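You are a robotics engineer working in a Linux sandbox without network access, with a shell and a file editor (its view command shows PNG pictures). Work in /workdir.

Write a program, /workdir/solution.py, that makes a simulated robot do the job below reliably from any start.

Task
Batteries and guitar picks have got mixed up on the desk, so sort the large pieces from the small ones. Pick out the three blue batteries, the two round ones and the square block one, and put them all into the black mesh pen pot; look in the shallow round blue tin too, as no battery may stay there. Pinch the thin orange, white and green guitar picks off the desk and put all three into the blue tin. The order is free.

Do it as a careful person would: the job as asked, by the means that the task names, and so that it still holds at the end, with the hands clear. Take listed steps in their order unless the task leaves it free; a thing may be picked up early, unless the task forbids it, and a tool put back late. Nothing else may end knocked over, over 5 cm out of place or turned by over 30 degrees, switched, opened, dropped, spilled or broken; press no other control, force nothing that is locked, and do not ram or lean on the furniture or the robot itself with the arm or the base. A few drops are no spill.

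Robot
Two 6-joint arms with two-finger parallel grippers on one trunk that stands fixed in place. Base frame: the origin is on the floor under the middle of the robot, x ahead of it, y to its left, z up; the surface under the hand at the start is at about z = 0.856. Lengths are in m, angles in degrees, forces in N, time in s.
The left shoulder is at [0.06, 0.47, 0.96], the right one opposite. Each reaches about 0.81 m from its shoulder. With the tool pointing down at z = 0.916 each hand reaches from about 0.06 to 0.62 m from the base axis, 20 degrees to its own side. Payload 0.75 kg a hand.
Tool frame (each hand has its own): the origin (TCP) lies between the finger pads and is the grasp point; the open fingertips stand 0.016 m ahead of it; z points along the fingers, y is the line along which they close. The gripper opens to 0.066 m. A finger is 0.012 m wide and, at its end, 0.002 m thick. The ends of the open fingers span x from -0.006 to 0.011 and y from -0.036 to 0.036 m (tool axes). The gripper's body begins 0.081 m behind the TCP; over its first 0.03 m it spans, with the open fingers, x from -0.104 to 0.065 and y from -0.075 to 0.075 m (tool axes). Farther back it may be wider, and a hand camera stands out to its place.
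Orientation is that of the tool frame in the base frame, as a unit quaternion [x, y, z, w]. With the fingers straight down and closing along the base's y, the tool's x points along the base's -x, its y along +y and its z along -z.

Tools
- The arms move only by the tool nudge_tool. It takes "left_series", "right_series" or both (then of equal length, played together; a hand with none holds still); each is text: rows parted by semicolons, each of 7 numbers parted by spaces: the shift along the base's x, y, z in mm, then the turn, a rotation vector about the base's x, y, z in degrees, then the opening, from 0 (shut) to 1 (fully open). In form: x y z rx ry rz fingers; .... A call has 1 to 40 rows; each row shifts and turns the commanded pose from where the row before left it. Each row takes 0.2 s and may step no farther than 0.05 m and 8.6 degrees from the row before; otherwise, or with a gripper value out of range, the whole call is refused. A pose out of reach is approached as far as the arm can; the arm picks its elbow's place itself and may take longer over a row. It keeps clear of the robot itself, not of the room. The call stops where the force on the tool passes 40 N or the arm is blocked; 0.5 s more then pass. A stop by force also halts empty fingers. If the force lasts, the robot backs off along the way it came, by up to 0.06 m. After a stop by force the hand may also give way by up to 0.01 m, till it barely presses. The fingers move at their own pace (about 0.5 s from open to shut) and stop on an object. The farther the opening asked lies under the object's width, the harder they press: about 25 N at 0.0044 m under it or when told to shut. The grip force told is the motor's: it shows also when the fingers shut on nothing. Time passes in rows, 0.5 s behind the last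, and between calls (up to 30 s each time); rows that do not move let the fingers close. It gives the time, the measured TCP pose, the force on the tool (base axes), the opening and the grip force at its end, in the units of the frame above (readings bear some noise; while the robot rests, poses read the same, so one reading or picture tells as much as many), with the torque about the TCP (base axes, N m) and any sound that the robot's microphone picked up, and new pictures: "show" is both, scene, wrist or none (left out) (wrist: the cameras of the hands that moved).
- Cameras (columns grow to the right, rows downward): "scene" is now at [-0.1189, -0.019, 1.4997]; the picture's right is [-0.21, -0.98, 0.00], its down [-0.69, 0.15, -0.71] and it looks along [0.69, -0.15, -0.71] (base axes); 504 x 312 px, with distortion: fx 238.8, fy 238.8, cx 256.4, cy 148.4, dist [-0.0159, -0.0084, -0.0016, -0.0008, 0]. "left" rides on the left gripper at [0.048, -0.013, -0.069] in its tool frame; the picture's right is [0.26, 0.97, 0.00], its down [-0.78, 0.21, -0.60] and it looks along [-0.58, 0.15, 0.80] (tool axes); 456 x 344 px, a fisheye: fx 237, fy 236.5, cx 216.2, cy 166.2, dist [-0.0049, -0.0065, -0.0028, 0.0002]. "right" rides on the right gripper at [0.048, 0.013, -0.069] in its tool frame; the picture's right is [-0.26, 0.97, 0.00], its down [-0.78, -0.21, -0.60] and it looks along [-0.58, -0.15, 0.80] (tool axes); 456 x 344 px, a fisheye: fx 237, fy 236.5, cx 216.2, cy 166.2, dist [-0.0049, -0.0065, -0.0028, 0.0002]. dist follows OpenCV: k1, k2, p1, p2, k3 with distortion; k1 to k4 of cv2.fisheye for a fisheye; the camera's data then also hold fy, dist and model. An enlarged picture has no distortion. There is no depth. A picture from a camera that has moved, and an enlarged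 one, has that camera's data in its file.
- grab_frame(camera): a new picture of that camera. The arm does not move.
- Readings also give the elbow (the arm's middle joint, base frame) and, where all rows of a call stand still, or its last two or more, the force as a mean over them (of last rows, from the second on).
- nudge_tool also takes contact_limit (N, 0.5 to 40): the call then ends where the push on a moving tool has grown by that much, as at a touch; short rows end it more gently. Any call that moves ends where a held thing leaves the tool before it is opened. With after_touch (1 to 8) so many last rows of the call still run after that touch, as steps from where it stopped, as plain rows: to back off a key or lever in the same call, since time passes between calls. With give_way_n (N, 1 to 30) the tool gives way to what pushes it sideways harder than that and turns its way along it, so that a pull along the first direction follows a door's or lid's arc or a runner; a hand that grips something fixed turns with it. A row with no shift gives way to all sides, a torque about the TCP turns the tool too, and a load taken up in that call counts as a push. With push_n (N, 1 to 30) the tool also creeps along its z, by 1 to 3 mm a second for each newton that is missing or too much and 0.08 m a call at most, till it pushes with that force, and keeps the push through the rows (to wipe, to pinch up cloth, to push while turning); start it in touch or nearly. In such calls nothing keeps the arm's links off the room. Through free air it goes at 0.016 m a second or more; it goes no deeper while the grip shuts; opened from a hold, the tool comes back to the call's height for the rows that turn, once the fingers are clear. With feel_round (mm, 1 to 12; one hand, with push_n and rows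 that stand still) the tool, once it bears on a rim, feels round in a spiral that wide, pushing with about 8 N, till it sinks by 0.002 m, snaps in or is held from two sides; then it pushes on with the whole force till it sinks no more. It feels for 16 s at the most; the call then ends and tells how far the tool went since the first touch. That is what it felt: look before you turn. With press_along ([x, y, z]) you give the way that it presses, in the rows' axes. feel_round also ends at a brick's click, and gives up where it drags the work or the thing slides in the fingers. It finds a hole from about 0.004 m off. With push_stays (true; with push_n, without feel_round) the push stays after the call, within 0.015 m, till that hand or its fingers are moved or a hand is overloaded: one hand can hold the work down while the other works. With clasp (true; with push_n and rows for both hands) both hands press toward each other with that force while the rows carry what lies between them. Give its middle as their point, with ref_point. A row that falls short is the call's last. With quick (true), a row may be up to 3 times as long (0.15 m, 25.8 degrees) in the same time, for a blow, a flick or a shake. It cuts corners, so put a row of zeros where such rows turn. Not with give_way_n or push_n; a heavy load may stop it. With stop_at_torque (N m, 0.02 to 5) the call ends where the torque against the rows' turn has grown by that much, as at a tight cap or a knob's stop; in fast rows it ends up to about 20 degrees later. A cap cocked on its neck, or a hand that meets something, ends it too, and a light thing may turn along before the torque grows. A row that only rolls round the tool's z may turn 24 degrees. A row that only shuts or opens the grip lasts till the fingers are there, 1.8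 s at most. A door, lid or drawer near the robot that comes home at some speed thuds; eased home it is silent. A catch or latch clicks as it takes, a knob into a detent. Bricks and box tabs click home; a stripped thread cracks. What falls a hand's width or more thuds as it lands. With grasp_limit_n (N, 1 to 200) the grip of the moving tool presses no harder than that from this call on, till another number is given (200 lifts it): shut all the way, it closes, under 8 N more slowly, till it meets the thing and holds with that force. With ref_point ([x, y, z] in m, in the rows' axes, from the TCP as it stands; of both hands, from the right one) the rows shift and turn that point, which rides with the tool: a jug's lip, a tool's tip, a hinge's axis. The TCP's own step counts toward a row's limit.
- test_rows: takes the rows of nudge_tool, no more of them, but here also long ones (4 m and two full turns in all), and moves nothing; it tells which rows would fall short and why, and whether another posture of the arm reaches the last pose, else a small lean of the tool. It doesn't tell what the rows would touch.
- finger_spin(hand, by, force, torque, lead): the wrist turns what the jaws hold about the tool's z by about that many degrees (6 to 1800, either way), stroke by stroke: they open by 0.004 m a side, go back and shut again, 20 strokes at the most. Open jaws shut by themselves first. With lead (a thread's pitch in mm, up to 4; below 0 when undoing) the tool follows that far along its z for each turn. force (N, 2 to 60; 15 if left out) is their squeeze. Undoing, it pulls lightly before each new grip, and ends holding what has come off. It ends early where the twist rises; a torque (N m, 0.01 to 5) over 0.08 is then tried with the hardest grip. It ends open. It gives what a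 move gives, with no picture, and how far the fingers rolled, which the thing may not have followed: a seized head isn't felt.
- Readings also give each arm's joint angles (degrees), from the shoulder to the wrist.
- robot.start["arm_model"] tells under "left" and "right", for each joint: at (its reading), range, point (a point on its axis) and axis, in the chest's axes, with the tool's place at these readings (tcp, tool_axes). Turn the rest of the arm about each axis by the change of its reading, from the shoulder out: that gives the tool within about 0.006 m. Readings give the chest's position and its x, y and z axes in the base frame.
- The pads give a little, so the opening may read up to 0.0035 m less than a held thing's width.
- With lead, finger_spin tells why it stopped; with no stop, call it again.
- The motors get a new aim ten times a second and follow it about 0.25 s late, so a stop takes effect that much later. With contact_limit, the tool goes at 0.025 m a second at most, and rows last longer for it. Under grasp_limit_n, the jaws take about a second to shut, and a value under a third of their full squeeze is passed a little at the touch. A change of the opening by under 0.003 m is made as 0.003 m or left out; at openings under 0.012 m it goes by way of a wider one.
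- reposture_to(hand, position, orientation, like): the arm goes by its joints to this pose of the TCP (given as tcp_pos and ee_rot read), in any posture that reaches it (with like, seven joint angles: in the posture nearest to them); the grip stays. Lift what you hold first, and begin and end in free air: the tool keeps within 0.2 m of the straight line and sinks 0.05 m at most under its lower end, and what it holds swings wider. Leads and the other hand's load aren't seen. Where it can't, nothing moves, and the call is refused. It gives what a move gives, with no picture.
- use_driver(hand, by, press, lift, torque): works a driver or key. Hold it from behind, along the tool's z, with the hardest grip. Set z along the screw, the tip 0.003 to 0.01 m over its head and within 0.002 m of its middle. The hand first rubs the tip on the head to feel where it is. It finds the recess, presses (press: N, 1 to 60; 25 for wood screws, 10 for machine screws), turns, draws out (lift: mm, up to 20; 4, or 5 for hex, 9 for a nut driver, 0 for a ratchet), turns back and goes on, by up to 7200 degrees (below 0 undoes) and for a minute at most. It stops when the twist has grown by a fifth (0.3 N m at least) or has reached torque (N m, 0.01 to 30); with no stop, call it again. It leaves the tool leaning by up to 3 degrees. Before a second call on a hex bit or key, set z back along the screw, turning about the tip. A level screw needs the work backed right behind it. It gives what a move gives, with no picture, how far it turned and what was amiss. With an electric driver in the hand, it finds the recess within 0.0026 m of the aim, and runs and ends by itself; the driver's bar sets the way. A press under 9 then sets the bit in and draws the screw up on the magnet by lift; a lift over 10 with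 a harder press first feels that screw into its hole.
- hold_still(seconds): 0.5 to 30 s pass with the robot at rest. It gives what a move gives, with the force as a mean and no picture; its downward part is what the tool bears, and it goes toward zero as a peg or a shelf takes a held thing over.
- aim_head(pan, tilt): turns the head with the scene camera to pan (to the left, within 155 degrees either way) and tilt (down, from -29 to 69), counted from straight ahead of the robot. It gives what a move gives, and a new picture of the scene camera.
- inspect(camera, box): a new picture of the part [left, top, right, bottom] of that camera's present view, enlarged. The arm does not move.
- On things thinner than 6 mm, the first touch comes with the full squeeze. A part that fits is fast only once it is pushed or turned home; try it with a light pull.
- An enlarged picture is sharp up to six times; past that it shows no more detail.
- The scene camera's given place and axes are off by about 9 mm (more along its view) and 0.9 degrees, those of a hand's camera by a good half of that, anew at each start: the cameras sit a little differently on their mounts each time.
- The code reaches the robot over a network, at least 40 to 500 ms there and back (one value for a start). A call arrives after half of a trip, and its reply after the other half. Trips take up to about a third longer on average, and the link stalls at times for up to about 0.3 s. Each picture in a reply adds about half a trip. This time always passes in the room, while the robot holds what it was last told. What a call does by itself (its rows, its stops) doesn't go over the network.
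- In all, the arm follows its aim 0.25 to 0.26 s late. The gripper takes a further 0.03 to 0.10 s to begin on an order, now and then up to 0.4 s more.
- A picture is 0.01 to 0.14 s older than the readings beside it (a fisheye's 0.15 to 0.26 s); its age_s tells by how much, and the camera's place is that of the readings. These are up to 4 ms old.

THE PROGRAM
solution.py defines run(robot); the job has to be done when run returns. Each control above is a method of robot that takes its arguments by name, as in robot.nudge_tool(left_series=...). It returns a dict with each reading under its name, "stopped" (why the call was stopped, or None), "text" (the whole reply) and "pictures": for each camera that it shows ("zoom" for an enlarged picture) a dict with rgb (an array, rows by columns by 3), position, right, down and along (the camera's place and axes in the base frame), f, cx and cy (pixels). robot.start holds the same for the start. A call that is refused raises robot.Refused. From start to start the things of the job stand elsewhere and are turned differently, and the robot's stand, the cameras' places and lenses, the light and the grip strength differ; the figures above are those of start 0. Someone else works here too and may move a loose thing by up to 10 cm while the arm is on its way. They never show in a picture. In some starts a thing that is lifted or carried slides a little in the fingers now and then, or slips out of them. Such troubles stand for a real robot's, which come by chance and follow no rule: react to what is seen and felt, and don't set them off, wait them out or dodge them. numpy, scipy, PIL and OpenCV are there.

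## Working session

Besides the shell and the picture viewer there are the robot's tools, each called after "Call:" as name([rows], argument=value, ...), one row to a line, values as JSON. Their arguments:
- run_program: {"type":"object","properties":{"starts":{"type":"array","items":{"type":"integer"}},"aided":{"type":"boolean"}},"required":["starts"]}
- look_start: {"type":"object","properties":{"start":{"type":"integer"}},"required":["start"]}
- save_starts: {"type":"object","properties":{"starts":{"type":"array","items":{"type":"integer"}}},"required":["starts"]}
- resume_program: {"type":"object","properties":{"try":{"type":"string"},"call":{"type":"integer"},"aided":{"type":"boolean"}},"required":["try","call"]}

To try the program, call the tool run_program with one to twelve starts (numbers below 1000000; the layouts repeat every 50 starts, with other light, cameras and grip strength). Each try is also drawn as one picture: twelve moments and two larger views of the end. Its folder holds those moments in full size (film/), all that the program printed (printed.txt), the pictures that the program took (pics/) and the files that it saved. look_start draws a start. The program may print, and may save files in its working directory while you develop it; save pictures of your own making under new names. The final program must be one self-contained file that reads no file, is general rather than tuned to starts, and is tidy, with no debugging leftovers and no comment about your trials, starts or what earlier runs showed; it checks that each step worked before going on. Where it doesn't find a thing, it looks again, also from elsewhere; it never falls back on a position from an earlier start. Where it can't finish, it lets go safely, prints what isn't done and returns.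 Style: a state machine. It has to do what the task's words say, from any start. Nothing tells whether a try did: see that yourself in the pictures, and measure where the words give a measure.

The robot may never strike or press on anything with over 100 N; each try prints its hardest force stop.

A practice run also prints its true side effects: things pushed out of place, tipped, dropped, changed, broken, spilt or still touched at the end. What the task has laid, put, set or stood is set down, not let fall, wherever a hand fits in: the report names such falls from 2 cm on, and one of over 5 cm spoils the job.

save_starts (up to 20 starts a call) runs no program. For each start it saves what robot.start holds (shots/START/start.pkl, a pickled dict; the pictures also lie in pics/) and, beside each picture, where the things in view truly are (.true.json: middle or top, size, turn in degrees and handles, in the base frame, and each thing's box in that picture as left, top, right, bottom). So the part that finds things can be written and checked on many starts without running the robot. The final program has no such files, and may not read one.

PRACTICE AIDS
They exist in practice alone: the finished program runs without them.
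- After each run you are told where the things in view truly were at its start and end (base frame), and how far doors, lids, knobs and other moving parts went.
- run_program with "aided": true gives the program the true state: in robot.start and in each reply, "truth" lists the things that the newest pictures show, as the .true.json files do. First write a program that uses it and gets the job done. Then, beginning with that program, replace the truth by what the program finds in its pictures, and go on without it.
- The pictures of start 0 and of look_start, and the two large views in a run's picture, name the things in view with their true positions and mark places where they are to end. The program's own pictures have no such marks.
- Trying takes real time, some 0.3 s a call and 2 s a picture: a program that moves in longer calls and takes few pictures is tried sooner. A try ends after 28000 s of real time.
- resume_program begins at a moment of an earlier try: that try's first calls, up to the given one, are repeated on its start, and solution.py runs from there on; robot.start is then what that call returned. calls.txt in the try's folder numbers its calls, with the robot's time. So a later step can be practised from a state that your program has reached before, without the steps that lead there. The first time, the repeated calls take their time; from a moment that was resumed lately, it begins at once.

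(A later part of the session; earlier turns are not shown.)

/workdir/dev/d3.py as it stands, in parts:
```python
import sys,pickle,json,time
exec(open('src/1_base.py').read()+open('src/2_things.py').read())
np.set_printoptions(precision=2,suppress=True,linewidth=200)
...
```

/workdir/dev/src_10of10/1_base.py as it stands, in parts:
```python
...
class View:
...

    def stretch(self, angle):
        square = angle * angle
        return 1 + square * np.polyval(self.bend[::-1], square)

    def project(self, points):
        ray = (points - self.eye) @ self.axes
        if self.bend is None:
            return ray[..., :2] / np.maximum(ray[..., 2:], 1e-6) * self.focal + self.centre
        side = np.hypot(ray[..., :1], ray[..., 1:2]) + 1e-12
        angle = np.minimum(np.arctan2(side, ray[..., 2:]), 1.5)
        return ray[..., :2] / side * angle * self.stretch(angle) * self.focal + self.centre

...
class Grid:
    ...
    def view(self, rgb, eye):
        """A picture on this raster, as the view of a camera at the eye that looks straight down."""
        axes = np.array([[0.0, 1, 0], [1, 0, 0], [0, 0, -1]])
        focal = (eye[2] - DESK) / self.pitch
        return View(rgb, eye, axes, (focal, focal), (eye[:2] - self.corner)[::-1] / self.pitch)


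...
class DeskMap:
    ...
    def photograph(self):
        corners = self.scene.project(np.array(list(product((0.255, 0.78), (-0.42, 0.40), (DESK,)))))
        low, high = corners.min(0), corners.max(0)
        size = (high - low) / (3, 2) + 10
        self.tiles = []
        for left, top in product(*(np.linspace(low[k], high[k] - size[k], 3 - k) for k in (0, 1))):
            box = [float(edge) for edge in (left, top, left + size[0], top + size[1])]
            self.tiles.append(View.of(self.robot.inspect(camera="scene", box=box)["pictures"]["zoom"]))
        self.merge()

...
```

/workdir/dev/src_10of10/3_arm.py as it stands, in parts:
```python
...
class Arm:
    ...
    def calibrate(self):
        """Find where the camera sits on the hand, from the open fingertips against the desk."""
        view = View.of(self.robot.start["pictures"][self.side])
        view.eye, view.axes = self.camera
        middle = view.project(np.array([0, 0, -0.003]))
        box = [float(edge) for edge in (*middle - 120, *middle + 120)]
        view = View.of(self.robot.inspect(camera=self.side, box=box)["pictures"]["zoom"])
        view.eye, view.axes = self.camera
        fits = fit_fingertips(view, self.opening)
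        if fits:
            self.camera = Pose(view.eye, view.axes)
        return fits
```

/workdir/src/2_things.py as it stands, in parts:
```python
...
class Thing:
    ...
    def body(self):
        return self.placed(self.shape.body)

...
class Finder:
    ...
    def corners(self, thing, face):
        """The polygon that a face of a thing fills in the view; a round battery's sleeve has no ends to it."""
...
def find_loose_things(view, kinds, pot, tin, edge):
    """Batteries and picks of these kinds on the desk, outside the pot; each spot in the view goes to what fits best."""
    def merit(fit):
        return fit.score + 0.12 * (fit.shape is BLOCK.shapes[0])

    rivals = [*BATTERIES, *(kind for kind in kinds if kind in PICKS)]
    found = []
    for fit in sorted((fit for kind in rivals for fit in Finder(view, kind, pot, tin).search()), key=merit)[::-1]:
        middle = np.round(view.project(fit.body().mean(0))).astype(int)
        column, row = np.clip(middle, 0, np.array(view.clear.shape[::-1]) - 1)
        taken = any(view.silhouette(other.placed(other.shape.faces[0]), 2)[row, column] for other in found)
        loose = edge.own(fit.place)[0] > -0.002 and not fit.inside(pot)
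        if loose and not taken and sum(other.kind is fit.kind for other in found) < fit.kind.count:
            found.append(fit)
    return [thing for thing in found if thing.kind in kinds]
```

```bash
cd /workdir && cat src/4_plan.py
```

```text
# ---------------------------------------------------------------------------------------------
# Planning: where to take and leave a thing, and the way there

HOVER = 0.04                # over a grasp
OVER_ALL = 0.135            # a height at which nothing on the desk is in the way
CARRY_HEIGHT = 0.042
RACKS = 0.76                # where they begin, in x
BERTHS = np.linspace(-0.21, 0.25, 24)     # places along the front edge at which a pick can be pinched
BERTH_INSET = 0.022         # from the edge to a pick's middle, before its last slide
LEAST_INSET = 0.003         # the same, at which it still lies safely
LONGEST_STROKE = 0.13
TURN_RATE = 800 * DEG       # by which a pick can be turned for each metre that it slides
PINCH_PITCH = 30 * DEG      # of the fingers, below level
PINCH_GAP = 0.0015          # by which the lower fingertip passes the edge


def clearance(points, thing, hollow=False, any_height=False):
    """The distance of the nearest point from a thing, or from its wall alone; below 0 inside."""
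    local = (points - thing.place) @ rotation(UP * thing.yaw)
    side = np.hypot(*np.maximum(np.abs(local[:, :2]) - thing.shape.half, 0).T) - thing.shape.radius
    if hollow:
        side = np.maximum(-side - WALL[thing.kind], side - 0.012)
    if any_height:
        return side.min()
    above = local[:, 2] - thing.shape.height
    return (np.hypot(np.maximum(side, 0), np.maximum(above, 0)) + np.minimum(np.maximum(side, above), 0)).min()


def hand_points(opening, load=None):
    return np.concatenate([both_fingers(opening), HOUSING] + ([] if load is None else [load]))


@dataclass(frozen=True, eq=False)
class Plan:
    """A pose in which to work on a thing, and the straight way into it from above."""

    arm: Arm
    about: Thing             # the thing to take or slide, or what to leave it in
    pose: Pose
    way: np.ndarray          # the step back along the way for each metre of height
    hover: float             # the height at which the way begins
    opening: float
    cost: float
    grip: tuple = None       # for taking: one of the shape's grips ...
    load: np.ndarray = None  # ... and the thing's corners in the hand's frame
    goal: Thing = None       # for sliding: the thing as it is to lie
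    aside: float = 0.0       # the spin that gives the hand's camera a good view

    def at(self, height):
        return Pose(self.pose.tip + self.way * height, self.pose.axes)

    def looking_from(self, height):
        return Pose(self.at(height).tip, self.pose.axes @ rotation(-UP * self.aside))

    def aimed_at(self, thing):
        """The same plan for the thing as it has now been seen."""
        turn = rotation(UP * (thing.yaw - self.about.yaw))
        pose = Pose(thing.place + turn @ (self.pose.tip - self.about.place), turn @ self.pose.axes)
        return replace(self, about=thing, pose=pose, way=turn @ self.way)

    def overhead(self, height):
        """A pose from which to look first: back along the fingers, nothing of hand or load under that height."""
        arm, pose = self.arm, self.looking_from(self.hover)
        rise = max(DESK + height - pose.placed(hand_points(self.opening, arm.load))[:, 2].min(), 0)
        return within_reach(arm, Pose(pose.tip + rise * pose.axes[:, 2] / pose.axes[2, 2], pose.axes))


def within_reach(arm, pose):
    """The pose, drawn in toward the shoulder as far as needed."""
    x, y, z = arm.wrist(pose)
    excess = max(1 - math.sqrt(max(0.57 ** 2 - z ** 2, 0.01)) / math.hypot(x, y), 0)
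    return Pose(pose.tip - excess * np.array([x, y, 0]), pose.axes)


def posture_cost(plan, limit):
    """Grows as the arm nears full stretch or the wrist its limits."""
    arm, poses = plan.arm, (plan.pose, plan.at(plan.hover))
    stretch = max(map(arm.stretch, poses))
    if stretch > limit:
        return math.inf
    swivel, bend, roll = np.abs(arm.joints(plan.pose)[3:]) / DEG
    if swivel > 80 or not 15 < bend < 120 or roll > 150:
        return math.inf
    return (max(stretch - 0.545, 0) / 0.025) ** 2 + (max(roll - 45, 0) / 60) ** 2


def crowding_cost(plan, load, things, cup, wanted, shares=(0, 0.25, 0.5, 1)):
    """Grows as hand or load come nearer than wanted to the desk, the things or the wall of the cup."""
    points = hand_points(plan.opening, load)
    room = min(plan.pose.placed(HOUSING)[:, 2].min() - DESK - 0.015, RACKS - plan.pose.placed(points)[:, 0].max())
    for share in shares:
        placed = plan.at(share * plan.hover).placed(points)
        room = min([room] + [clearance(placed, thing, thing is cup) for thing in things])
    if cup is not None and cup is plan.about:
        room = min(room, clearance(plan.pose.placed(load), cup, hollow=True, any_height=True))
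    return math.inf if room < -0.003 else (2.5 * max(1 - room / wanted, 0)) ** 2


def cheapest(plans, limit, crowding):
    """The plan with the lowest cost once its posture and crowding are added, or None."""
    best = None
    for plan in sorted(plans, key=lambda plan: plan.cost):
        bound = math.inf if best is None else best.cost
        if plan.cost >= bound:
            break
        cost = plan.cost + posture_cost(plan, limit)
        if cost < bound:
            cost += crowding(plan)
        if cost < bound:
            best = replace(plan, cost=cost)
    return best


def plan_grasp(arm, battery, others, tin, failed, limit):
    """The best way for this arm to take a battery; `failed` counts the grips that have missed.

    Where room or reach is short, the fingers may come askew to the block, opened wider; it turns as they shut.
    """
    easy_lean, most_roll, skews, widening = (5, 24, (0,), 0) if battery.kind is CELL else (20, 16, (0, -12, 12), 0.0003)
    plans = []
    for grip, flip, skew, lean, roll in product(battery.shape.grips, (-90, 90), skews, range(-20, 50, 5),
                                                range(-most_roll, most_roll + 1, 8)):
        direction, width, cost = grip
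        gripped = replace(battery, yaw=battery.yaw + skew * DEG)
        heading = gripped.yaw + direction + flip * DEG
        if math.cos(heading - arm.heading_to(battery.place)) < -0.45:
            continue
        axes = tool_axes(heading, lean * DEG, roll * DEG)
        ends = np.array(list(product((-0.005, 0.005), (-width / 2, width / 2), (0,)))) @ axes.T
        pose = Pose(battery.place + UP * max(battery.shape.grip_height, 0.0005 - ends[:, 2].min()), axes)
        cost += ((lean - easy_lean) / 25) ** 2 + (roll / 10) ** 2 + (skew / 10) ** 2 + 1.5 * failed[battery.kind, grip]
        load, span = pose.own(gripped.body()), width + widening * (abs(roll) + abs(skew))
        for (way, way_cost), (gap, gap_cost) in product(((UP, 0), (axes[:, 2] / axes[2, 2], 0.1)),
                                                        ((0.007, 0), (0.004, 1.5))):
            plans.append(Plan(arm, battery, pose, way, HOVER, span + 2 * gap, cost + way_cost + gap_cost, grip, load))
    cup = tin if battery.inside(tin) else None
    return cheapest(plans, limit, lambda plan: crowding_cost(plan, None, others, cup, 0.015))


def slides_clear(start, end, others):
    """Whether a pick can slide straight between two places and keep its distance from the other things."""
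    way = np.linspace(start, end, 25)
    return all(clearance(way, other, any_height=True) > min(0.03, clearance(way[:1], other, any_height=True) - 0.001)
               for other in others)


def is_berth(along, edge, others):
    """Whether there is room for a pinch at this place along the front edge."""
    spot = edge.placed(np.array([[BERTH_INSET, along, 0]]))
    return BERTHS[0] - 0.025 < along < BERTHS[-1] + 0.025 and all(
        clearance(spot, other, any_height=True) > 0.035 for other in others)


def turn_outward(pick, edge):
    """The turn after which a pick points out over the edge."""
    return wrapped(rotation_vector(edge.axes)[2] + math.pi - pick.yaw)


def overhang(pick, edge):
    return -edge.own(pick.body())[:, 0].min()


def slide_goals(pick, others, edge, any_corner):
    """Places to slide a pick to next, each with the turn to give it on the way and a cost.

    The pick goes to a berth just short of the edge, round other things if need be, and from there
    straight out. It turns only while it slides, so a large turn calls for a berth farther off.
    """
    inset, along, _ = edge.own(pick.place)
    turn = 0 if any_corner else turn_outward(pick, edge)
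    if inset < BERTH_INSET + 0.015 and abs(turn) < 30 * DEG and is_berth(along, edge, others):
        last = max(overhang(pick, edge) + inset - 0.0125, LEAST_INSET)
        return [(edge.placed(np.array([last, along, 0])), turn * min(max(inset - last, 0) / 0.025, 1), 0)]
    berths = [edge.placed(np.array([BERTH_INSET, y, 0])) for y in BERTHS if is_berth(y, edge, others)]
    ways = [(berth, 0) for berth in berths if slides_clear(pick.place, berth, others)]
    for stop in pick.place + prism(np.concatenate([ring(radius, 16) for radius in (0.03, 0.06, 0.1)]), 0):
        x, y, _ = edge.own(stop)
        if 0.04 < x < max(inset, 0.24) and min(along, BERTHS[0]) <= y < 0.3 and slides_clear(pick.place, stop, others):
            onward = (distance(stop, berth) for berth in sorted(berths, key=lambda berth: distance(stop, berth))
                      if slides_clear(stop, berth, others))
            ways.append((stop, 0.15 + next(onward, 0.3 + 2 * x)))
    goals = []
    for place, onward in ways:
        length = distance(pick.place, place)
        if length > 0.015:
            stroke = min(length, LONGEST_STROKE)
            most = min(stroke * TURN_RATE, 80 * DEG)
            cost = (length + onward) / 0.1 + max(abs(turn) - length * TURN_RATE - 10 * DEG, 0) / (30 * DEG)
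            goals.append((pick.place + (place - pick.place) * stroke / length, np.clip(turn, -most, most), cost))
    return goals


def plan_slide(arm, pick, goals, others, limit):
    """The best way for this arm to slide a pick toward one of the goals, under the lower corners of its fingertips."""
    plans = []
    for offset, lean in product(range(-100, 101, 20), range(10, 61, 10)):
        axes = tool_axes(arm.heading_to(pick.place) + offset * DEG, lean * DEG)
        pose = Pose(pick.placed(np.array([-0.002, 0, pick.shape.height])) - 0.0055 * axes[:, 0], axes)
        start = Plan(arm, pick, pose, UP, 0.035, 0.03, ((lean - 20) / 20) ** 2)
        if posture_cost(start, limit) == math.inf:
            continue
        crowding = crowding_cost(start, None, others, None, 0.02)
        for (place, turn, cost), share in product(goals, (1, 0.5, 0)):
            cost += start.cost + crowding + (1 - share) * abs(turn) / (25 * DEG)
            plans.append(replace(start, cost=cost, goal=replace(pick, place=place, yaw=pick.yaw + share * turn)))

    def cost_on_the_way(plan):
        stages = [plan.aimed_at(replace(pick, place=pick.place + share * (plan.goal.place - pick.place),
                                        yaw=pick.yaw + share * (plan.goal.yaw - pick.yaw)))
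                  for share in (0.25, 0.5, 0.75, 1)]
        return posture_cost(stages[-1], limit) + max(crowding_cost(stage, None, others, None, 0.02, (0,))
                                                     for stage in stages)

    return cheapest(plans, limit, cost_on_the_way)


def plan_pinch(arm, pick, edge):
    """The way for this arm to pinch what a pick has over the edge, or None if that is not on its side.

    The robot's trunk keeps the hand from lying level, so the lower finger tips the pick up as it shuts.
    """
    body = edge.own(pick.body())
    along = np.average(body[:, 1], weights=np.maximum(-body[:, 0], 0))
    if along * arm.sign < -0.03:
        return None
    flat = Pose(edge.placed(np.array([-PINCH_GAP, along, 0])), edge.axes @ tool_axes(0, 90 * DEG, 0, arm.spin))
    axes = edge.axes @ tool_axes(0, 90 * DEG - PINCH_PITCH, 0, arm.spin)
    rise = body[:, 0].max() * math.sin(PINCH_PITCH)
    pose = Pose(flat.tip + edge.axes @ (rise * math.tan(PINCH_PITCH), 0, rise), axes)
    return Plan(arm, pick, pose, axes[:, 2] / axes[2, 2], 0.018, 0.044, -along * arm.sign / 0.02,
                load=flat.own(pick.body()))


def plan_release(arm, load, width, cup, others, spots, limit):
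    """The best way to lower a load into the pot or the tin, there away from the spots already taken."""
    opening = width + (0.007 if cup.kind is POT else 0.02)
    points = np.concatenate([both_fingers(opening), load])
    rim = DESK + cup.shape.height
    spin = 0 if cup.kind is POT else arm.spin
    plans = []
    for lean, swing in product(range(0, 66, 5), (0, -20, 20, -45, 45)):
        heading = arm.heading_to(cup.place) + swing * DEG
        axes = tool_axes(heading, lean * DEG, 0, spin)
        lowest = (points @ axes.T)[:, 2].min()
        cost = ((lean - (0 if cup.kind is POT else 35)) / 35) ** 2 + (swing / 40) ** 2
        if cup.kind is POT:
            places = product((-0.008, -0.002, 0.004, 0.01), (0,), rim + np.array([-24, -18, -12, -6, 0, 8]) / 1000)
        else:
            places = product((-0.016, -0.008, 0, 0.008), (-0.01, 0, 0.01), (TIN_FLOOR + 0.003 - lowest,))
        for ahead, aside, z in places:
            tip = np.append(cup.place[:2], z) + rotation(UP * heading) @ (ahead, aside, 0)
            if cup.kind is POT:
                extra = (z - rim + 0.024) / 0.012
            else:
                extra = sum(max(1 - distance(tip[:2], spot) / 0.025, 0) for spot in spots)
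            plans.append(Plan(arm, cup, Pose(tip, axes), UP, rim + 0.014 - lowest - z, opening, cost + extra,
                              aside=arm.spin - spin))
    return cheapest(plans, limit, lambda plan: crowding_cost(plan, load, others + [cup], cup, 0.011))


def plan_set_down(grasp, width, toward, others, limit):
    """A way to put a held thing on the bare front of the desk, as near a point as can be."""
    arm, thing = grasp.arm, grasp.about
    if thing.kind in PICKS:
        axes = tool_axes(0, 35 * DEG, 0, arm.spin)
        grasp = replace(grasp, pose=Pose(thing.place - UP * (arm.load @ axes.T)[:, 2].min(), axes), way=UP)
    plans = []
    for x, y, turn in product((0.38, 0.42, 0.46), np.linspace(-0.24, 0.24, 17), range(-180, 180, 20)):
        there = replace(thing, place=np.array([x, y, DESK + 0.002]), yaw=thing.yaw + turn * DEG)
        room = min((there.apart(other) - other.shape.radius for other in others), default=1)
        if room > 0.045:
            cost = distance(there.place, toward) / 0.01 + max(0.09 - room, 0) / 0.01
            plans.append(replace(grasp.aimed_at(there), opening=width + 0.012, cost=cost))
    return cheapest(plans, limit, lambda plan: crowding_cost(plan, arm.load, others, None, 0.02))


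def plan_route(arm, goal, things, height, shun=None):
    """Joint angles to pass on the way to a pose, clear of the things and at least so high.

    A load is kept over the desk and from passing over the thing to shun.
    """
    points = hand_points(max(arm.opening, arm.grip * FULL_OPENING), arm.load)
    start, end = arm.joints(arm.pose()), arm.joints(goal)

    def margins(joints):
        """What is left to spare from the things, from the height, and for the load from above."""
        pose = arm.pose_at(joints)
        placed = pose.placed(points)
        room = min([RACKS - placed[:, 0].max()] + [clearance(placed, thing) for thing in things])
        over = [0] if arm.load is None else list(arm.desk.edge.own(pose.tip)[:2] + (-0.03, 0.27))
        if shun is not None:
            over.append(clearance(pose.tip[None], shun, any_height=True) - 0.04)
        return pose.tip, np.array([room - 0.035, placed[:, 2].min() - DESK - height, min(over)])

    ends = [margins(start), margins(end)]
    known = {}

    def shortfall(a, b):
        """How far the margins drop below zero on a leg; near the route's ends they may be as low as there."""
        key = a.tobytes() + b.tobytes()
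        if key not in known:
            known[key] = 0
            for share in np.linspace(0, 1, 2 + int(np.abs(b - a)[:3].max() / (1.5 * DEG))):
                tip, spare = margins(a + share * (b - a))
                allowed = np.min([there + np.array([0.2, 0.6, 0]) * distance(tip, place) for place, there in ends], 0)
                known[key] = max(known[key], ((np.minimum(allowed, 0) - 0.003 - spare) * (3, 1, 0.5)).max())
        return known[key]

    def ways_out(joints):
        return [joints] + [arm.lifted(joints, rise * DEG, fold * DEG)
                           for rise, fold in product((0, 3, 6, 10, 15), (0, 20, 45)) if rise or fold]

    def length(route):
        tips = [arm.pose_at(joints).tip for joints in route]
        return sum(distance(a, b) + 0.02 * (distance(a, b) > 0) for a, b in zip(tips, tips[1:]))

    best, least = None, math.inf
    for route in sorted(([start, a, b, end] for a, b in product(ways_out(start), ways_out(end))), key=length):
        worst = max(shortfall(*route[:2]), shortfall(*route[2:]))
        if worst < least:
            worst = max(worst, shortfall(*route[1:3]))
        if worst < least:
            best, least = route, worst
        if least <= 0:
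            break
    return [b for a, b in zip(best, best[1:]) if b is not a]
```

```bash
cd /workdir && cat src/5_job.py; cat dev/build.sh; ls runs 2>/dev/null | tail -20; ls
```

```text
# ---------------------------------------------------------------------------------------------
# The job

PLANNED_STRETCH = 0.578     # of the arm, when planning from afar ...
FULL_STRETCH = 0.588        # ... and once the hand has been located on the spot
MOST_TRIES = {CELL: 14, BLOCK: 7} | dict.fromkeys(PICKS, 24)    # a slide counts as a try
MOST_TROUBLES = 16
LOOKOUTS = ((0.44, 0.06), (0.56, 0.14), (0.58, 0.22), (0.55, 0.28), (0.40, 0.28))   # mirrored for the right hand


class State(Enum):
    PREPARE = auto()        # map the desk and calibrate the hands
    SURVEY = auto()         # find the things with the head camera
    CHOOSE = auto()         # decide what to do next
    SEARCH = auto()         # look for missing things with a hand's camera
    APPROACH = auto()       # go over the chosen thing and see that all is still in place
    GRASP = auto()          # go down about a battery, shut the fingers and lift
    SLIDE = auto()          # slide a pick one stroke on its way to the front edge
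    PINCH = auto()          # take a pick by what it has over the edge, and lift
    CARRY = auto()          # go over the pot or the tin and see that it is still in place
    RELEASE = auto()        # lower the thing into it and let go
    SET_DOWN = auto()       # put a thing that cannot be delivered on the desk, for the other hand
    RECOVER = auto()        # get clear after trouble
    FINISH = auto()         # park and report
    DONE = auto()


class Job:
    def __init__(self, robot):
        self.robot = robot
        self.desk = DeskMap(robot)
        self.arms = [Arm(robot, side, self.desk) for side in ("left", "right")]
        self.pot = self.tin = None
        self.loose = []                 # things still to be moved
        self.spots = []                 # where picks lie in the tin
        self.delivered, self.tries, self.failed, self.alarms = Counter(), Counter(), Counter(), Counter()
        self.troubles = 0
        self.prepared = False
        self.surveyed = False           # nothing has been moved since the last survey
        self.lookouts, self.sought = [], None
        self.plan = self.release_plan = None

    def run(self):
        state = State.PREPARE
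        while state is not State.DONE:
            try:
                state = getattr(self, state.name.lower())()
            except (Trouble, self.robot.Refused, ValueError, cv2.error) as trouble:
                print("Trouble: %s." % trouble)
                self.troubles += 1
                state = State.RECOVER if self.troubles < 2 * MOST_TROUBLES else self.give_up()

    # What is known

    def things(self, without=None):
        return [thing for thing in (self.pot, self.tin, *self.loose) if thing not in (None, without)]

    def cup_for(self, kind):
        return self.pot if kind in BATTERIES else self.tin

    def done(self, kind):
        """How many of a kind are in their cup; one that is seen to lie outside it does not count."""
        return max(min(self.delivered[kind], kind.count - sum(thing.kind is kind for thing in self.loose)), 0)

    def missing(self):
        known = Counter(thing.kind for thing in self.things()) + self.delivered
        return [kind for kind in (POT, TIN, *BATTERIES, *PICKS) if known[kind] < kind.count]

    def recognise(self, view, kinds):
        """Add the things of these kinds that a view shows; one more than is missing has to fit better."""
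        if TIN in kinds:
            self.tin = best_of(Finder(view, TIN).search())
        if POT in kinds:
            self.pot = best_of(Finder(view, POT, None, self.tin).search())
        known = list(self.loose)
        for thing in find_loose_things(view, kinds, self.pot, self.tin, self.desk.edge):
            kind = thing.kind
            if kind in PICKS and thing.inside(self.tin):
                self.delivered[kind] = 1
            elif self.pot and (kind in self.missing() or thing.score > kind.least + 0.05):
                if all(other.apart(thing) > 0.03 for other in known):
                    self.loose.append(thing)

    def close_finder(self, view, kind):
        return Finder(view, kind, self.pot, self.tin, shaded=True)

    def seen_again(self, thing, view, least_in_sight=0.4):
        """The thing as a hand's view shows it; as it was if the view cannot tell; None if it is gone.

        What has been taken for gone since the last delivery has to fit worse each time for that.
        """
        kind, finder = thing.kind, self.close_finder(view, thing.kind)
        if finder.in_sight(thing) < least_in_sight:
            return thing
        fit = finder.refit(thing)
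        if fit.score < kind.again - 0.1 * self.alarms[kind]:
            self.alarms[kind] += 1
            return None
        if fit.score < kind.again:
            return thing
        return steadied(thing, fit) if kind is CELL else fit

    def all_in_place(self, view, about):
        """Whether the tall things near a thing are still where they were, as far as they show against the desk."""
        def shows(thing):
            return distance(view.on_level(view.project(thing.place + UP * thing.shape.height)), thing.place) < 0.2

        return all(self.seen_again(other, view, 0.7) for other in self.things(about)
                   if other.apart(about) < 0.22 and other.kind not in PICKS and shows(other))

    def block_as_it_lies(self, block, view):
        """One view can't tell a standing block from a lying one; a hand's and the head's together can."""
        near, far = self.close_finder(view, BLOCK), Finder(self.desk.view, BLOCK, self.pot, self.tin)
        return max(near.fits_at(block.place[:2]) + [block], key=lambda fit: near.rated(fit).score
                   + far.rated(fit).score + 0.05 * (fit.shape is BLOCK.shapes[0]))

    def pick_as_it_lies(self, pick, view):
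        """A pick near where it is expected; its corners are much alike, so every turn is tried."""
        finder, xy = self.close_finder(view, pick.kind), pick.place[:2]
        places = [xy] + [seed for seed in finder.seeds() if 0.004 < distance(seed, xy) < 0.05][:2]
        expected, fit = finder.refit(pick), best_of(fit for place in places for fit in finder.fits_at(place))
        return fit if fit.score > expected.score + 0.02 else expected

    def update(self, old, new):
        self.pot, self.tin = (new if cup is old else cup for cup in (self.pot, self.tin))
        self.loose = [new if thing is old else thing for thing in self.loose]

    # Plans

    def makes_do(self, pick):
        """After many tries, any corner of a pick and less of it over the edge will do."""
        return self.tries[pick.kind] > MOST_TRIES[pick.kind] / 2

    def stands_out(self, thing):
        """Whether a thing is a pick that is ready to be pinched."""
        edge = self.desk.edge
        return (thing.kind in PICKS and overhang(thing, edge) > (0.0055 if self.makes_do(thing) else 0.0072)
                and is_berth(edge.own(thing.place)[1], edge, self.things(thing)))

    def best_plan(self, thing, arms, limit):
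        """The next step for a thing, by the hand that has it easiest; one that must hand it over comes last."""
        cup, others, plans = self.cup_for(thing.kind), self.things(thing), []
        for arm in arms:
            if thing.kind in BATTERIES:
                plan = plan_grasp(arm, thing, others, self.tin, self.failed, limit)
            elif self.stands_out(thing):
                plan = plan_pinch(arm, thing, self.desk.edge)
            else:
                plan = plan_slide(arm, thing, slide_goals(thing, others, self.desk.edge, self.makes_do(thing)),
                                  others, limit)
            if plan is not None and plan.load is not None and len(arms) > 1:
                release = plan_release(arm, plan.load, plan.grip[1] if plan.grip else 0, cup,
                                       [other for other in others if other is not cup], self.spots, limit)
                plan = replace(plan, cost=plan.cost + (30 if release is None else release.cost))
            plans.append(plan)
        return min(filter(None, plans), key=lambda plan: plan.cost, default=None)

    def best_release(self, limit):
        arm, cup = self.plan.arm, self.cup_for(self.plan.about.kind)
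        return cup and plan_release(arm, arm.load, arm.opening + 0.001, cup, self.things(cup), self.spots, limit)

    # Moves

    def travel(self, arm, goal, look=False):
        """Go through free air; an empty hand flies over everything, a load is kept low."""
        height = OVER_ALL if arm.load is None else CARRY_HEIGHT
        shun = self.pot if arm.load is not None and self.plan.about.kind in PICKS else None
        return arm.swing(plan_route(arm, goal, self.things(), height, shun), look)

    def park(self, arms):
        for arm in arms:
            goal = Pose(np.array([0.35, 0.47 * arm.sign, 1.1]), DOWN)
            if distance(arm.pose().tip, goal.tip) > 0.06:
                self.travel(arm, goal)

    def make_room_for(self, arm):
        self.park(other for other in self.arms if other is not arm)

    def go_and_look(self, arm, x, y):
        """Look at the desk from over a spot, given for the left hand."""
        self.make_room_for(arm)
        tip = np.array([x, y * arm.sign, DESK + OVER_ALL])
        lean = np.interp(distance(tip[:2], arm.shoulder[:2]), (0.48, 0.62), (0, 25 * DEG))
        arm.set_opening(FULL_OPENING)
        return self.travel(arm, within_reach(arm, Pose(tip, tool_axes(0.6 * arm.heading_to(tip), lean))), look=True)

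    def find_cups_again(self, arm):
        """Take the load out of the head camera's way, and find pot and tin anew."""
        tip = np.array([0.36, 0.27 * arm.sign, max(arm.pose().tip[2], DESK + 0.09)])
        self.travel(arm, Pose(tip, tool_axes(arm.heading_to(tip), 20 * DEG)))
        self.desk.photograph()
        self.recognise(self.desk.view, (POT, TIN))

    def home_in(self, plan, heights):
        """Go down a plan's way, aiming anew at each height. Returns the plan, or None if its thing has moved."""
        for height in heights:
            thing = self.seen_again(plan.about, plan.arm.glide(plan.looking_from(height), look=True))
            if thing is None or thing.apart(plan.about) > 0.009:
                plan.arm.glide(plan.looking_from(plan.hover))
                return None
            self.update(plan.about, thing)
            plan = plan.aimed_at(thing)
        return plan

    def take_up(self, plan):
        self.plan, plan.arm.load = plan, plan.load
        self.delivered[plan.about.kind] = self.done(plan.about.kind)
        self.loose.remove(plan.about)

    def let_go(self, plan):
        """Lower the load along the rest of a plan's way, open the fingers and draw them out."""
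        arm = plan.arm
        arm.glide(plan.at(plan.hover), plan.at(0.4 * plan.hover))
        if arm.settle(plan.pose, 0.003) > 0.008:
            arm.glide(plan.at(plan.hover))
            raise Trouble("the load does not go down into its place")
        arm.load = None
        arm.work_fingers(plan.opening)
        arm.glide(plan.at(plan.hover))

    # States

    def prepare(self):
        self.park(self.arms)
        self.desk.photograph()
        self.desk.learn()
        sightings = []
        for arm in self.arms:
            for x, y in ((0.38, 0.19), (0.35, 0.27), (0.42, 0.22), (0.33, 0.14), (0.46, 0.27)):
                self.go_and_look(arm, x, y)
                if arm.calibrate():
                    view = arm.look()
                    if arm.pairs is not None:
                        sightings.append((view, *arm.pairs))
                        break
            else:
                print("The %s hand's camera could not be calibrated." % arm.side)
        if sightings:
            self.desk.level(sightings)
        self.prepared = True
        return State.SURVEY

    def survey(self):
        self.park(self.arms)
        self.desk.photograph()
        self.desk.learn()
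        self.loose = []
        self.recognise(self.desk.view, (POT, TIN, *BATTERIES, *PICKS))
        self.surveyed = True
        self.lookouts = list(product(self.arms, LOOKOUTS)) if self.missing() != self.sought else []
        return State.CHOOSE

    def choose(self):
        """The batteries come first, the one in the tin before all; then the picks, from the front."""
        to_seek = self.missing() if self.lookouts else []
        if any(kind not in PICKS for kind in to_seek):
            return State.SEARCH
        for thing in sorted(self.loose, key=lambda thing: (thing.kind in PICKS, not thing.inside(self.tin),
                                                           thing.kind is BLOCK, thing.place[0])):
            if self.cup_for(thing.kind) is None or self.tries[thing.kind] >= MOST_TRIES[thing.kind]:
                continue
            self.plan = (self.best_plan(thing, self.arms, PLANNED_STRETCH)
                         or self.best_plan(thing, self.arms, FULL_STRETCH))
            if self.plan is None:
                continue
            self.make_room_for(self.plan.arm)
            if self.stands_out(thing):
                return State.PINCH
            on_the_spot = thing.kind in PICKS and distance(self.plan.arm.pose().tip, thing.place) < 0.06
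            return State.SLIDE if on_the_spot else State.APPROACH
        if to_seek:
            return State.SEARCH
        return State.FINISH if self.surveyed else State.SURVEY

    def search(self):
        arm, (x, y) = self.lookouts.pop(0)
        view = self.go_and_look(arm, x, y)
        if arm.pairs is not None:
            self.recognise(view, self.missing())
        if not self.lookouts:
            self.sought = self.missing()
        return State.CHOOSE

    def approach(self):
        arm, thing = self.plan.arm, self.plan.about
        self.tries[thing.kind] += 1
        arm.set_opening(self.plan.opening)
        view = self.travel(arm, self.plan.overhead(OVER_ALL), look=True)
        seen = self.seen_again(self.block_as_it_lies(thing, view) if thing.kind is BLOCK else thing, view)
        if seen is None or not self.all_in_place(view, thing):
            return State.SURVEY
        self.update(thing, seen)
        self.plan = None if self.stands_out(seen) else self.best_plan(seen, [arm], FULL_STRETCH)
        if self.plan is None:
            return State.CHOOSE
        return State.SLIDE if thing.kind in PICKS else State.GRASP

    def grasp(self):
        arm = self.plan.arm
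        self.surveyed = False
        arm.set_opening(self.plan.opening)
        self.travel(arm, self.plan.at(HOVER + 0.02))
        plan = self.home_in(self.plan, (HOVER, 0.02, 0.008))
        if plan is None:
            return State.SURVEY
        if arm.settle(plan.pose, 0.002) < 0.005:
            arm.work_fingers(0)
            if abs(arm.opening + 0.001 - plan.grip[1]) < 0.004:
                self.take_up(plan)
                arm.glide(plan.at(HOVER))
                return State.CARRY
            arm.work_fingers(plan.opening)
        print("The %s was not caught." % plan.about.kind.name)
        self.failed[plan.about.kind, plan.grip] += 1
        arm.glide(plan.at(HOVER))
        return State.SURVEY

    def slide(self):
        plan = self.plan
        arm, kind = plan.arm, plan.about.kind
        self.surveyed = False
        self.tries[kind] += 1
        arm.set_opening(plan.opening)
        # The hand's shadow may hide the pick's outline in one of the two looks.
        seen = self.seen_again(plan.about, self.travel(arm, plan.at(plan.hover), look=True))
        seen = self.seen_again(seen or plan.about, arm.glide(plan.at(0.012), look=True)) or seen
        if seen is None or seen.apart(plan.about) > 0.009:
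            arm.glide(plan.at(plan.hover))
            return State.SURVEY
        self.update(plan.about, seen)
        plan = plan.aimed_at(seen)
        end, stroke = plan.aimed_at(plan.goal), plan.goal.apart(plan.about)
        press = np.interp(stroke, (0.03, 0.08), (0.004, 0.0065)) + 0.0015 * min(self.failed[kind], 2)
        arm.set_opening(0.007)
        arm.glide(plan.at(0.005))
        arm.glide(plan.at(-press), end.at(-press), end.at(0.012), pace=0.005)
        arm.set_opening(0.04)
        view = arm.glide(end.at(plan.hover), look=True)
        pick = self.pick_as_it_lies(plan.goal, view)
        found = pick.score > kind.again + 0.1
        if not found or pick.apart(plan.about) < 0.3 * stroke:
            self.failed[kind] += 1
        if not found or not self.all_in_place(view, plan.about):
            return State.SURVEY
        self.update(plan.about, pick)
        return State.CHOOSE

    def pinch(self):
        plan = self.plan
        arm, pick = plan.arm, plan.about
        self.surveyed = False
        self.tries[pick.kind] += 1
        above = Pose(plan.at(0.01).tip + UP * 0.06, plan.pose.axes)
        arm.set_opening(plan.opening)
        self.travel(arm, above, look=True)
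        seen = self.seen_again(pick, arm.glide(plan.at(plan.hover), look=True))
        if seen is not None and seen.apart(pick) < 0.005:
            # From so near, the hand's shadow may hide the pick's outline.
            seen = self.seen_again(seen, arm.glide(plan.at(0.0075), look=True)) or seen
        if seen is None or seen.apart(pick) >= 0.005:
            arm.glide(plan.at(plan.hover), above)
            return State.SURVEY
        arm.settle(plan.pose, 0.001)
        arm.work_fingers(0)
        self.take_up(plan)
        view = arm.glide(*(Pose(plan.pose.tip + self.desk.edge.axes @ step, plan.pose.axes)
                           for step in ((0.01, 0, 0.015), (0.025, 0, 0.03))), look=True)
        if self.pick_as_it_lies(pick, view).score < pick.kind.least:
            return State.CARRY
        print("The %s was not caught." % pick.kind.name)
        arm.load = None
        return State.SURVEY

    def carry(self):
        arm, kind = self.plan.arm, self.plan.about.kind
        for _ in range(3):
            plan = self.best_release(PLANNED_STRETCH) or self.best_release(FULL_STRETCH)
            if plan is None:
                break
            view = self.travel(arm, plan.overhead(OVER_ALL if kind in BATTERIES else CARRY_HEIGHT), look=True)
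            cup = self.seen_again(plan.about, view, 0.25)
            if cup is None:
                self.find_cups_again(arm)
                continue
            self.update(plan.about, cup)
            self.release_plan = self.best_release(FULL_STRETCH)
            if self.release_plan is None:
                break
            return State.RELEASE
        return State.SET_DOWN

    def release(self):
        plan, kind = self.release_plan, self.plan.about.kind
        arm = plan.arm
        self.travel(arm, plan.looking_from(plan.hover + 0.01))
        plan = self.home_in(plan, (plan.hover,))
        if plan is None:
            self.find_cups_again(arm)
            raise Trouble("the %s has moved" % self.release_plan.about.kind.name)
        self.let_go(plan)
        self.alarms.clear()
        view = self.travel(arm, plan.overhead(OVER_ALL if kind in BATTERIES else 0.07), look=True)
        if kind in BATTERIES:
            self.delivered[kind] += 1
            return State.CHOOSE if self.seen_again(self.pot, view) else State.SURVEY
        pick = best_of(fit for fit in Finder(view, kind, None, self.tin).search() if fit.inside(self.tin))
        if pick is None:
            return State.SURVEY
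        self.delivered[kind] = 1
        self.spots.append(pick.place[:2])
        return State.CHOOSE

    def set_down(self):
        arm = self.plan.arm
        toward = np.array([0.38, -0.1 * arm.sign, DESK])
        plan = plan_set_down(self.plan, arm.opening, toward, self.things(), PLANNED_STRETCH)
        if plan is None:
            raise Trouble("there is no place to set the %s down" % self.plan.about.kind.name)
        self.travel(arm, plan.at(plan.hover + 0.02), look=True)
        arm.glide(plan.at(plan.hover), look=True)
        self.let_go(plan)
        return State.SURVEY

    def recover(self):
        self.surveyed = False
        for arm in self.arms:
            if arm.pose().tip[2] < DESK + OVER_ALL:
                arm.swing([arm.lifted(arm.joints(arm.pose()), (4 if arm.load is None else 2) * DEG)])
        if any(arm.load is not None for arm in self.arms):
            return State.CARRY if self.troubles < MOST_TROUBLES else State.SET_DOWN
        if self.troubles >= MOST_TROUBLES:
            return State.FINISH
        return State.SURVEY if self.prepared else State.PREPARE

    def finish(self):
        self.park(self.arms)
        self.report()
        return State.DONE

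    def give_up(self):
        """When the arms can no longer be moved as wanted: let go and report."""
        for arm in self.arms:
            if arm.load is not None:
                arm.load = None
                try:
                    arm.work_fingers(arm.opening + 0.012)
                except (Trouble, self.robot.Refused):
                    print("The %s hand could not let go." % arm.side)
        self.report()
        return State.DONE

    def report(self):
        undone = [kind for kind in (*BATTERIES, *PICKS) if self.done(kind) < kind.count]
        for kind in undone:
            print("Not done: %d %s not seen to go into the %s." % (
                kind.count - self.done(kind), kind.name, (POT if kind in BATTERIES else TIN).name))
        if not undone:
            print("The batteries are in the pen pot and the picks are in the tin.")


def run(robot):
    Job(robot).run()
#!/bin/bash
cd /workdir
if [ "$1" = final ]; then cat src/[1-5]_*.py > solution.py; else cat src/[1-5]_*.py dev/wrap.py > solution.py; fi
python -c "import ast;ast.parse(open('solution.py').read())" && wc -l solution.py
032_start37
032_start38
032_start39
033_start36
034_start4
034_start52
034_start54
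034_start55
034_start56
034_start86
035_start104
035_start4
035_start54
036_start59
036_start60
036_start61
036_start62
036_start63
036_start64
036_start66
dev
pics
runs
shots
solution.py
src
src_pinch
start0
```

```bash
cd /workdir && python - <<'E'
import sys; sys.path.insert(0,'dev'); from sub import sub
sub('src/1_base.py','''    def stretch(self, angle):
''','''    def kept_inside(self, pixels, margin):
        """These pixel positions, moved as needed to lie so far inside the picture."""
        return np.clip(pixels, margin, np.array(self.clear.shape[::-1]) - 1 - margin)

    def stretch(self, angle):
''')
sub('src/1_base.py','''        low, high = corners.min(0), corners.max(0)
''','''        low, high = self.scene.kept_inside([corners.min(0), corners.max(0)], 1)
''')
sub('src/3_arm.py','''        middle = view.project(np.array([0, 0, -0.003]))
''','''        middle = view.kept_inside(view.project(np.array([0, 0, -0.003])), 121)
''')
sub('src/2_things.py','''        middle = np.round(view.project(fit.body().mean(0))).astype(int)
        column, row = np.clip(middle, 0, np.array(view.clear.shape[::-1]) - 1)
''','''        column, row = view.kept_inside(np.round(view.project(fit.body().mean(0))).astype(int), 0)
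''')
E
awk 'length>120{print FILENAME": "FNR}' src/*.py; dev/build.sh final; python -m pyflakes solution.py 2>&1 | head; cat runs/036_start59/calls.txt | head -12
```

```text
1710 solution.py
python3.13: No module named pyflakes
1 1.2 s aim_head
2 5.6 s nudge_tool
3 9.8 s nudge_tool
4 10.1 s inspect
5 10.4 s inspect
6 10.9 s inspect
7 11.2 s inspect
8 11.6 s inspect
9 12.0 s inspect
10 17.1 s nudge_tool
11 17.7 s inspect
12 18.1 s grab_frame
```

Call:
run_program(starts=[59])

```text
start 59: the program ran to its end; ended at 529 s after 180 calls; force stops 0; side effects: none; picture: runs/037_start59/film.png
truly, at the start (base frame, m): aa battery middle [0.43, 0.0, 0.867], turned -90.0 degrees; pen pot middle [0.545, 0.0, 0.905], turned -90.0 degrees; aa battery middle [0.405, -0.295, 0.863], turned -42.0 degrees; block battery middle [0.598, 0.177, 0.88], turned 45.0 degrees; guitar pick middle [0.454, 0.177, 0.857], turned 169.0 degrees; pick tin middle [0.43, 0.0, 0.867], turned -90.0 degrees; guitar pick middle [0.354, -0.125, 0.857], turned -103.0 degrees; guitar pick middle [0.493, -0.092, 0.857], turned -93.0 degrees; desk up button middle [0.296, -0.118, 0.819], slid to -0.0 (shut 0.0, open 0.002); desk down button middle [0.296, -0.135, 0.819], slid to -0.0 (shut 0.0, open 0.002); left click button middle [0.621, 0.097, 0.876], slid to -0.0 (shut 0.0, open 0.001); right click button middle [0.626, 0.061, 0.876], slid to -0.0 (shut 0.0, open 0.001); number pad comma key middle [0.594, 0.274, 0.873], slid to -0.0 (shut 0.0, open 0.003); patch cable plug middle [0.613, -0.07, 0.862], turned 180.0 degrees
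truly, at the end (base frame, m): aa battery middle [0.534, -0.012, 0.867], turned -44.0 degrees; pen pot middle [0.547, 0.002, 0.905], turned -90.0 degrees; aa battery middle [0.572, 0.017, 0.885], turned 135.0 degrees; block battery middle [0.547, 0.011, 0.887], turned 116.0 degrees; guitar pick middle [0.422, -0.009, 0.861], turned -159.0 degrees; pick tin middle [0.431, 0.0, 0.867], turned -90.0 degrees; guitar pick middle [0.435, 0.003, 0.861], turned -17.0 degrees; guitar pick middle [0.443, 0.003, 0.862], turned -20.0 degrees; Sys key middle [0.589, 0.466, 0.873], slid to -0.0 (shut 0.0, open 0.003); Menu key middle [0.59, 0.442, 0.873], slid to -0.0 (shut 0.0, open 0.003); right Ctrl key middle [0.591, 0.419, 0.873], slid to -0.0 (shut 0.0, open 0.003); Space key middle [0.587, 0.56, 0.873], slid to -0.0 (shut 0.0, open 0.003); right Shift key middle [0.609, 0.434, 0.873], slid to -0.0 (shut 0.0, open 0.003); Enter key middle [0.628, 0.429, 0.873], slid to -0.0 (shut 0.0, open 0.003); number pad 0 key middle [0.593, 0.321, 0.873], slid to -0.0 (shut 0.0, open 0.003); computer keyboard middle [0.633, 0.478, 0.863], turned -89.0 degrees
truly, parts that move: desk up button slides from 0 (shut) to 2 (open) mm: -0 at the start, -0 to -0 on the way, -0 at the end; desk down button slides from 0 (shut) to 2 (open) mm: -0 at the start, -0 to -0 on the way, -0 at the end; left click button slides from 0 (shut) to 1 (open) mm: -0 at the start, -0 to -0 on the way, -0 at the end; right click button slides from 0 (shut) to 1 (open) mm: -0 at the start, -0 to -0 on the way, -0 at the end; number pad comma key slides from 0 (shut) to 3 (open) mm: -0 at the start, -0 to -0 on the way, -0 at the end; Sys key slides from 0 (shut) to 3 (open) mm: -0 at the start, -0 to -0 on the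 way, -0 at the end; Menu key slides from 0 (shut) to 3 (open) mm: -0 at the start, -0 to -0 on the way, -0 at the end; right Ctrl key slides from 0 (shut) to 3 (open) mm: -0 at the start, -0 to -0 on the way, -0 at the end
The batteries are in the pen pot and the picks are in the tin.
```

View /workdir/runs/037_start59/film.png

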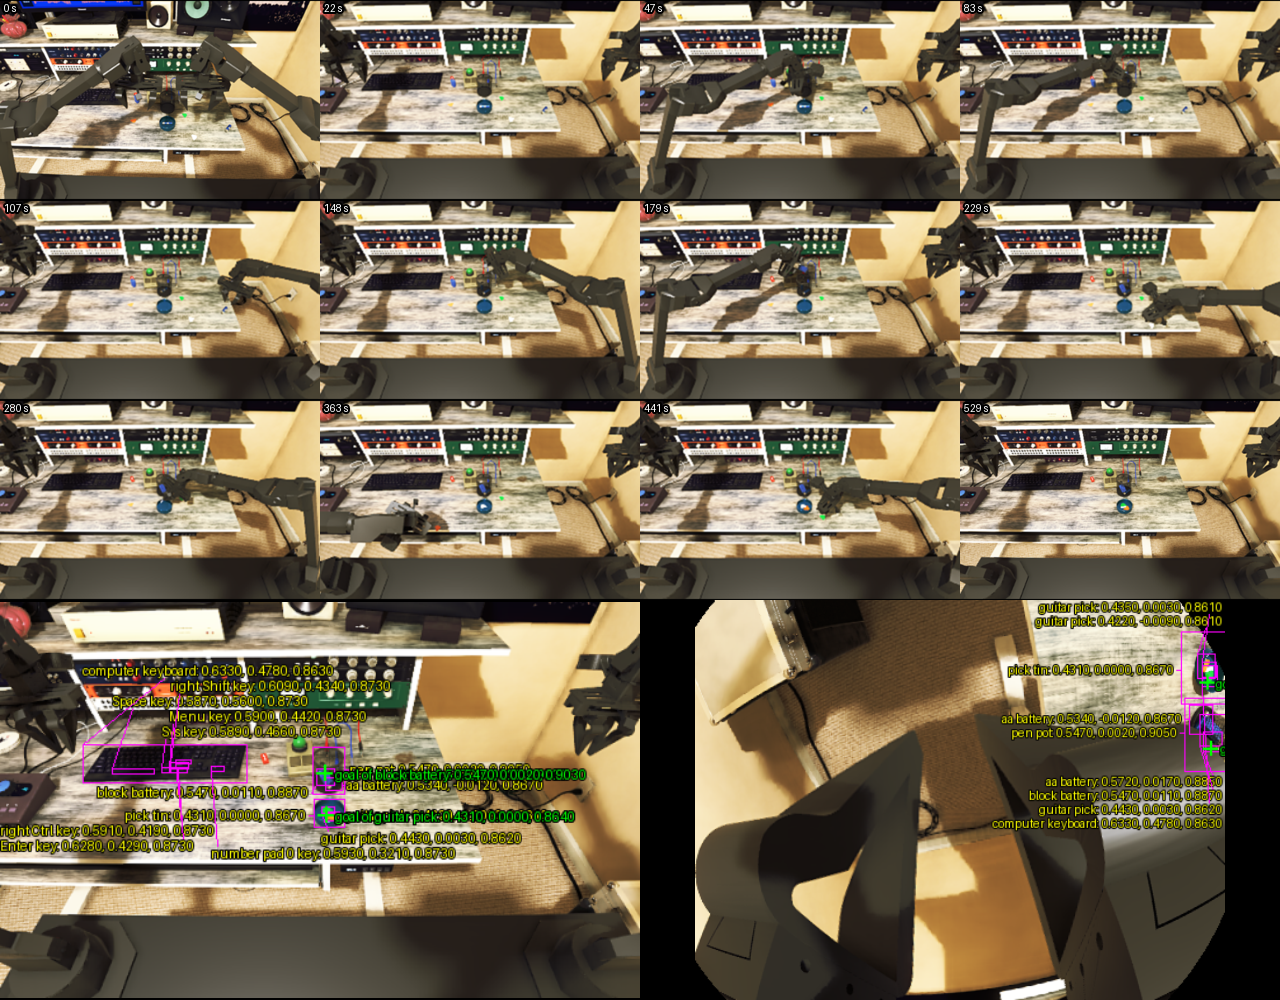

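```bash
cd /workdir; cat runs/037_start59/printed.txt; cp solution.py dev/final_v2.py; rm -rf dev/src_v2; cp -r src dev/src_v2
```

```text
The batteries are in the pen pot and the picks are in the tin.
```

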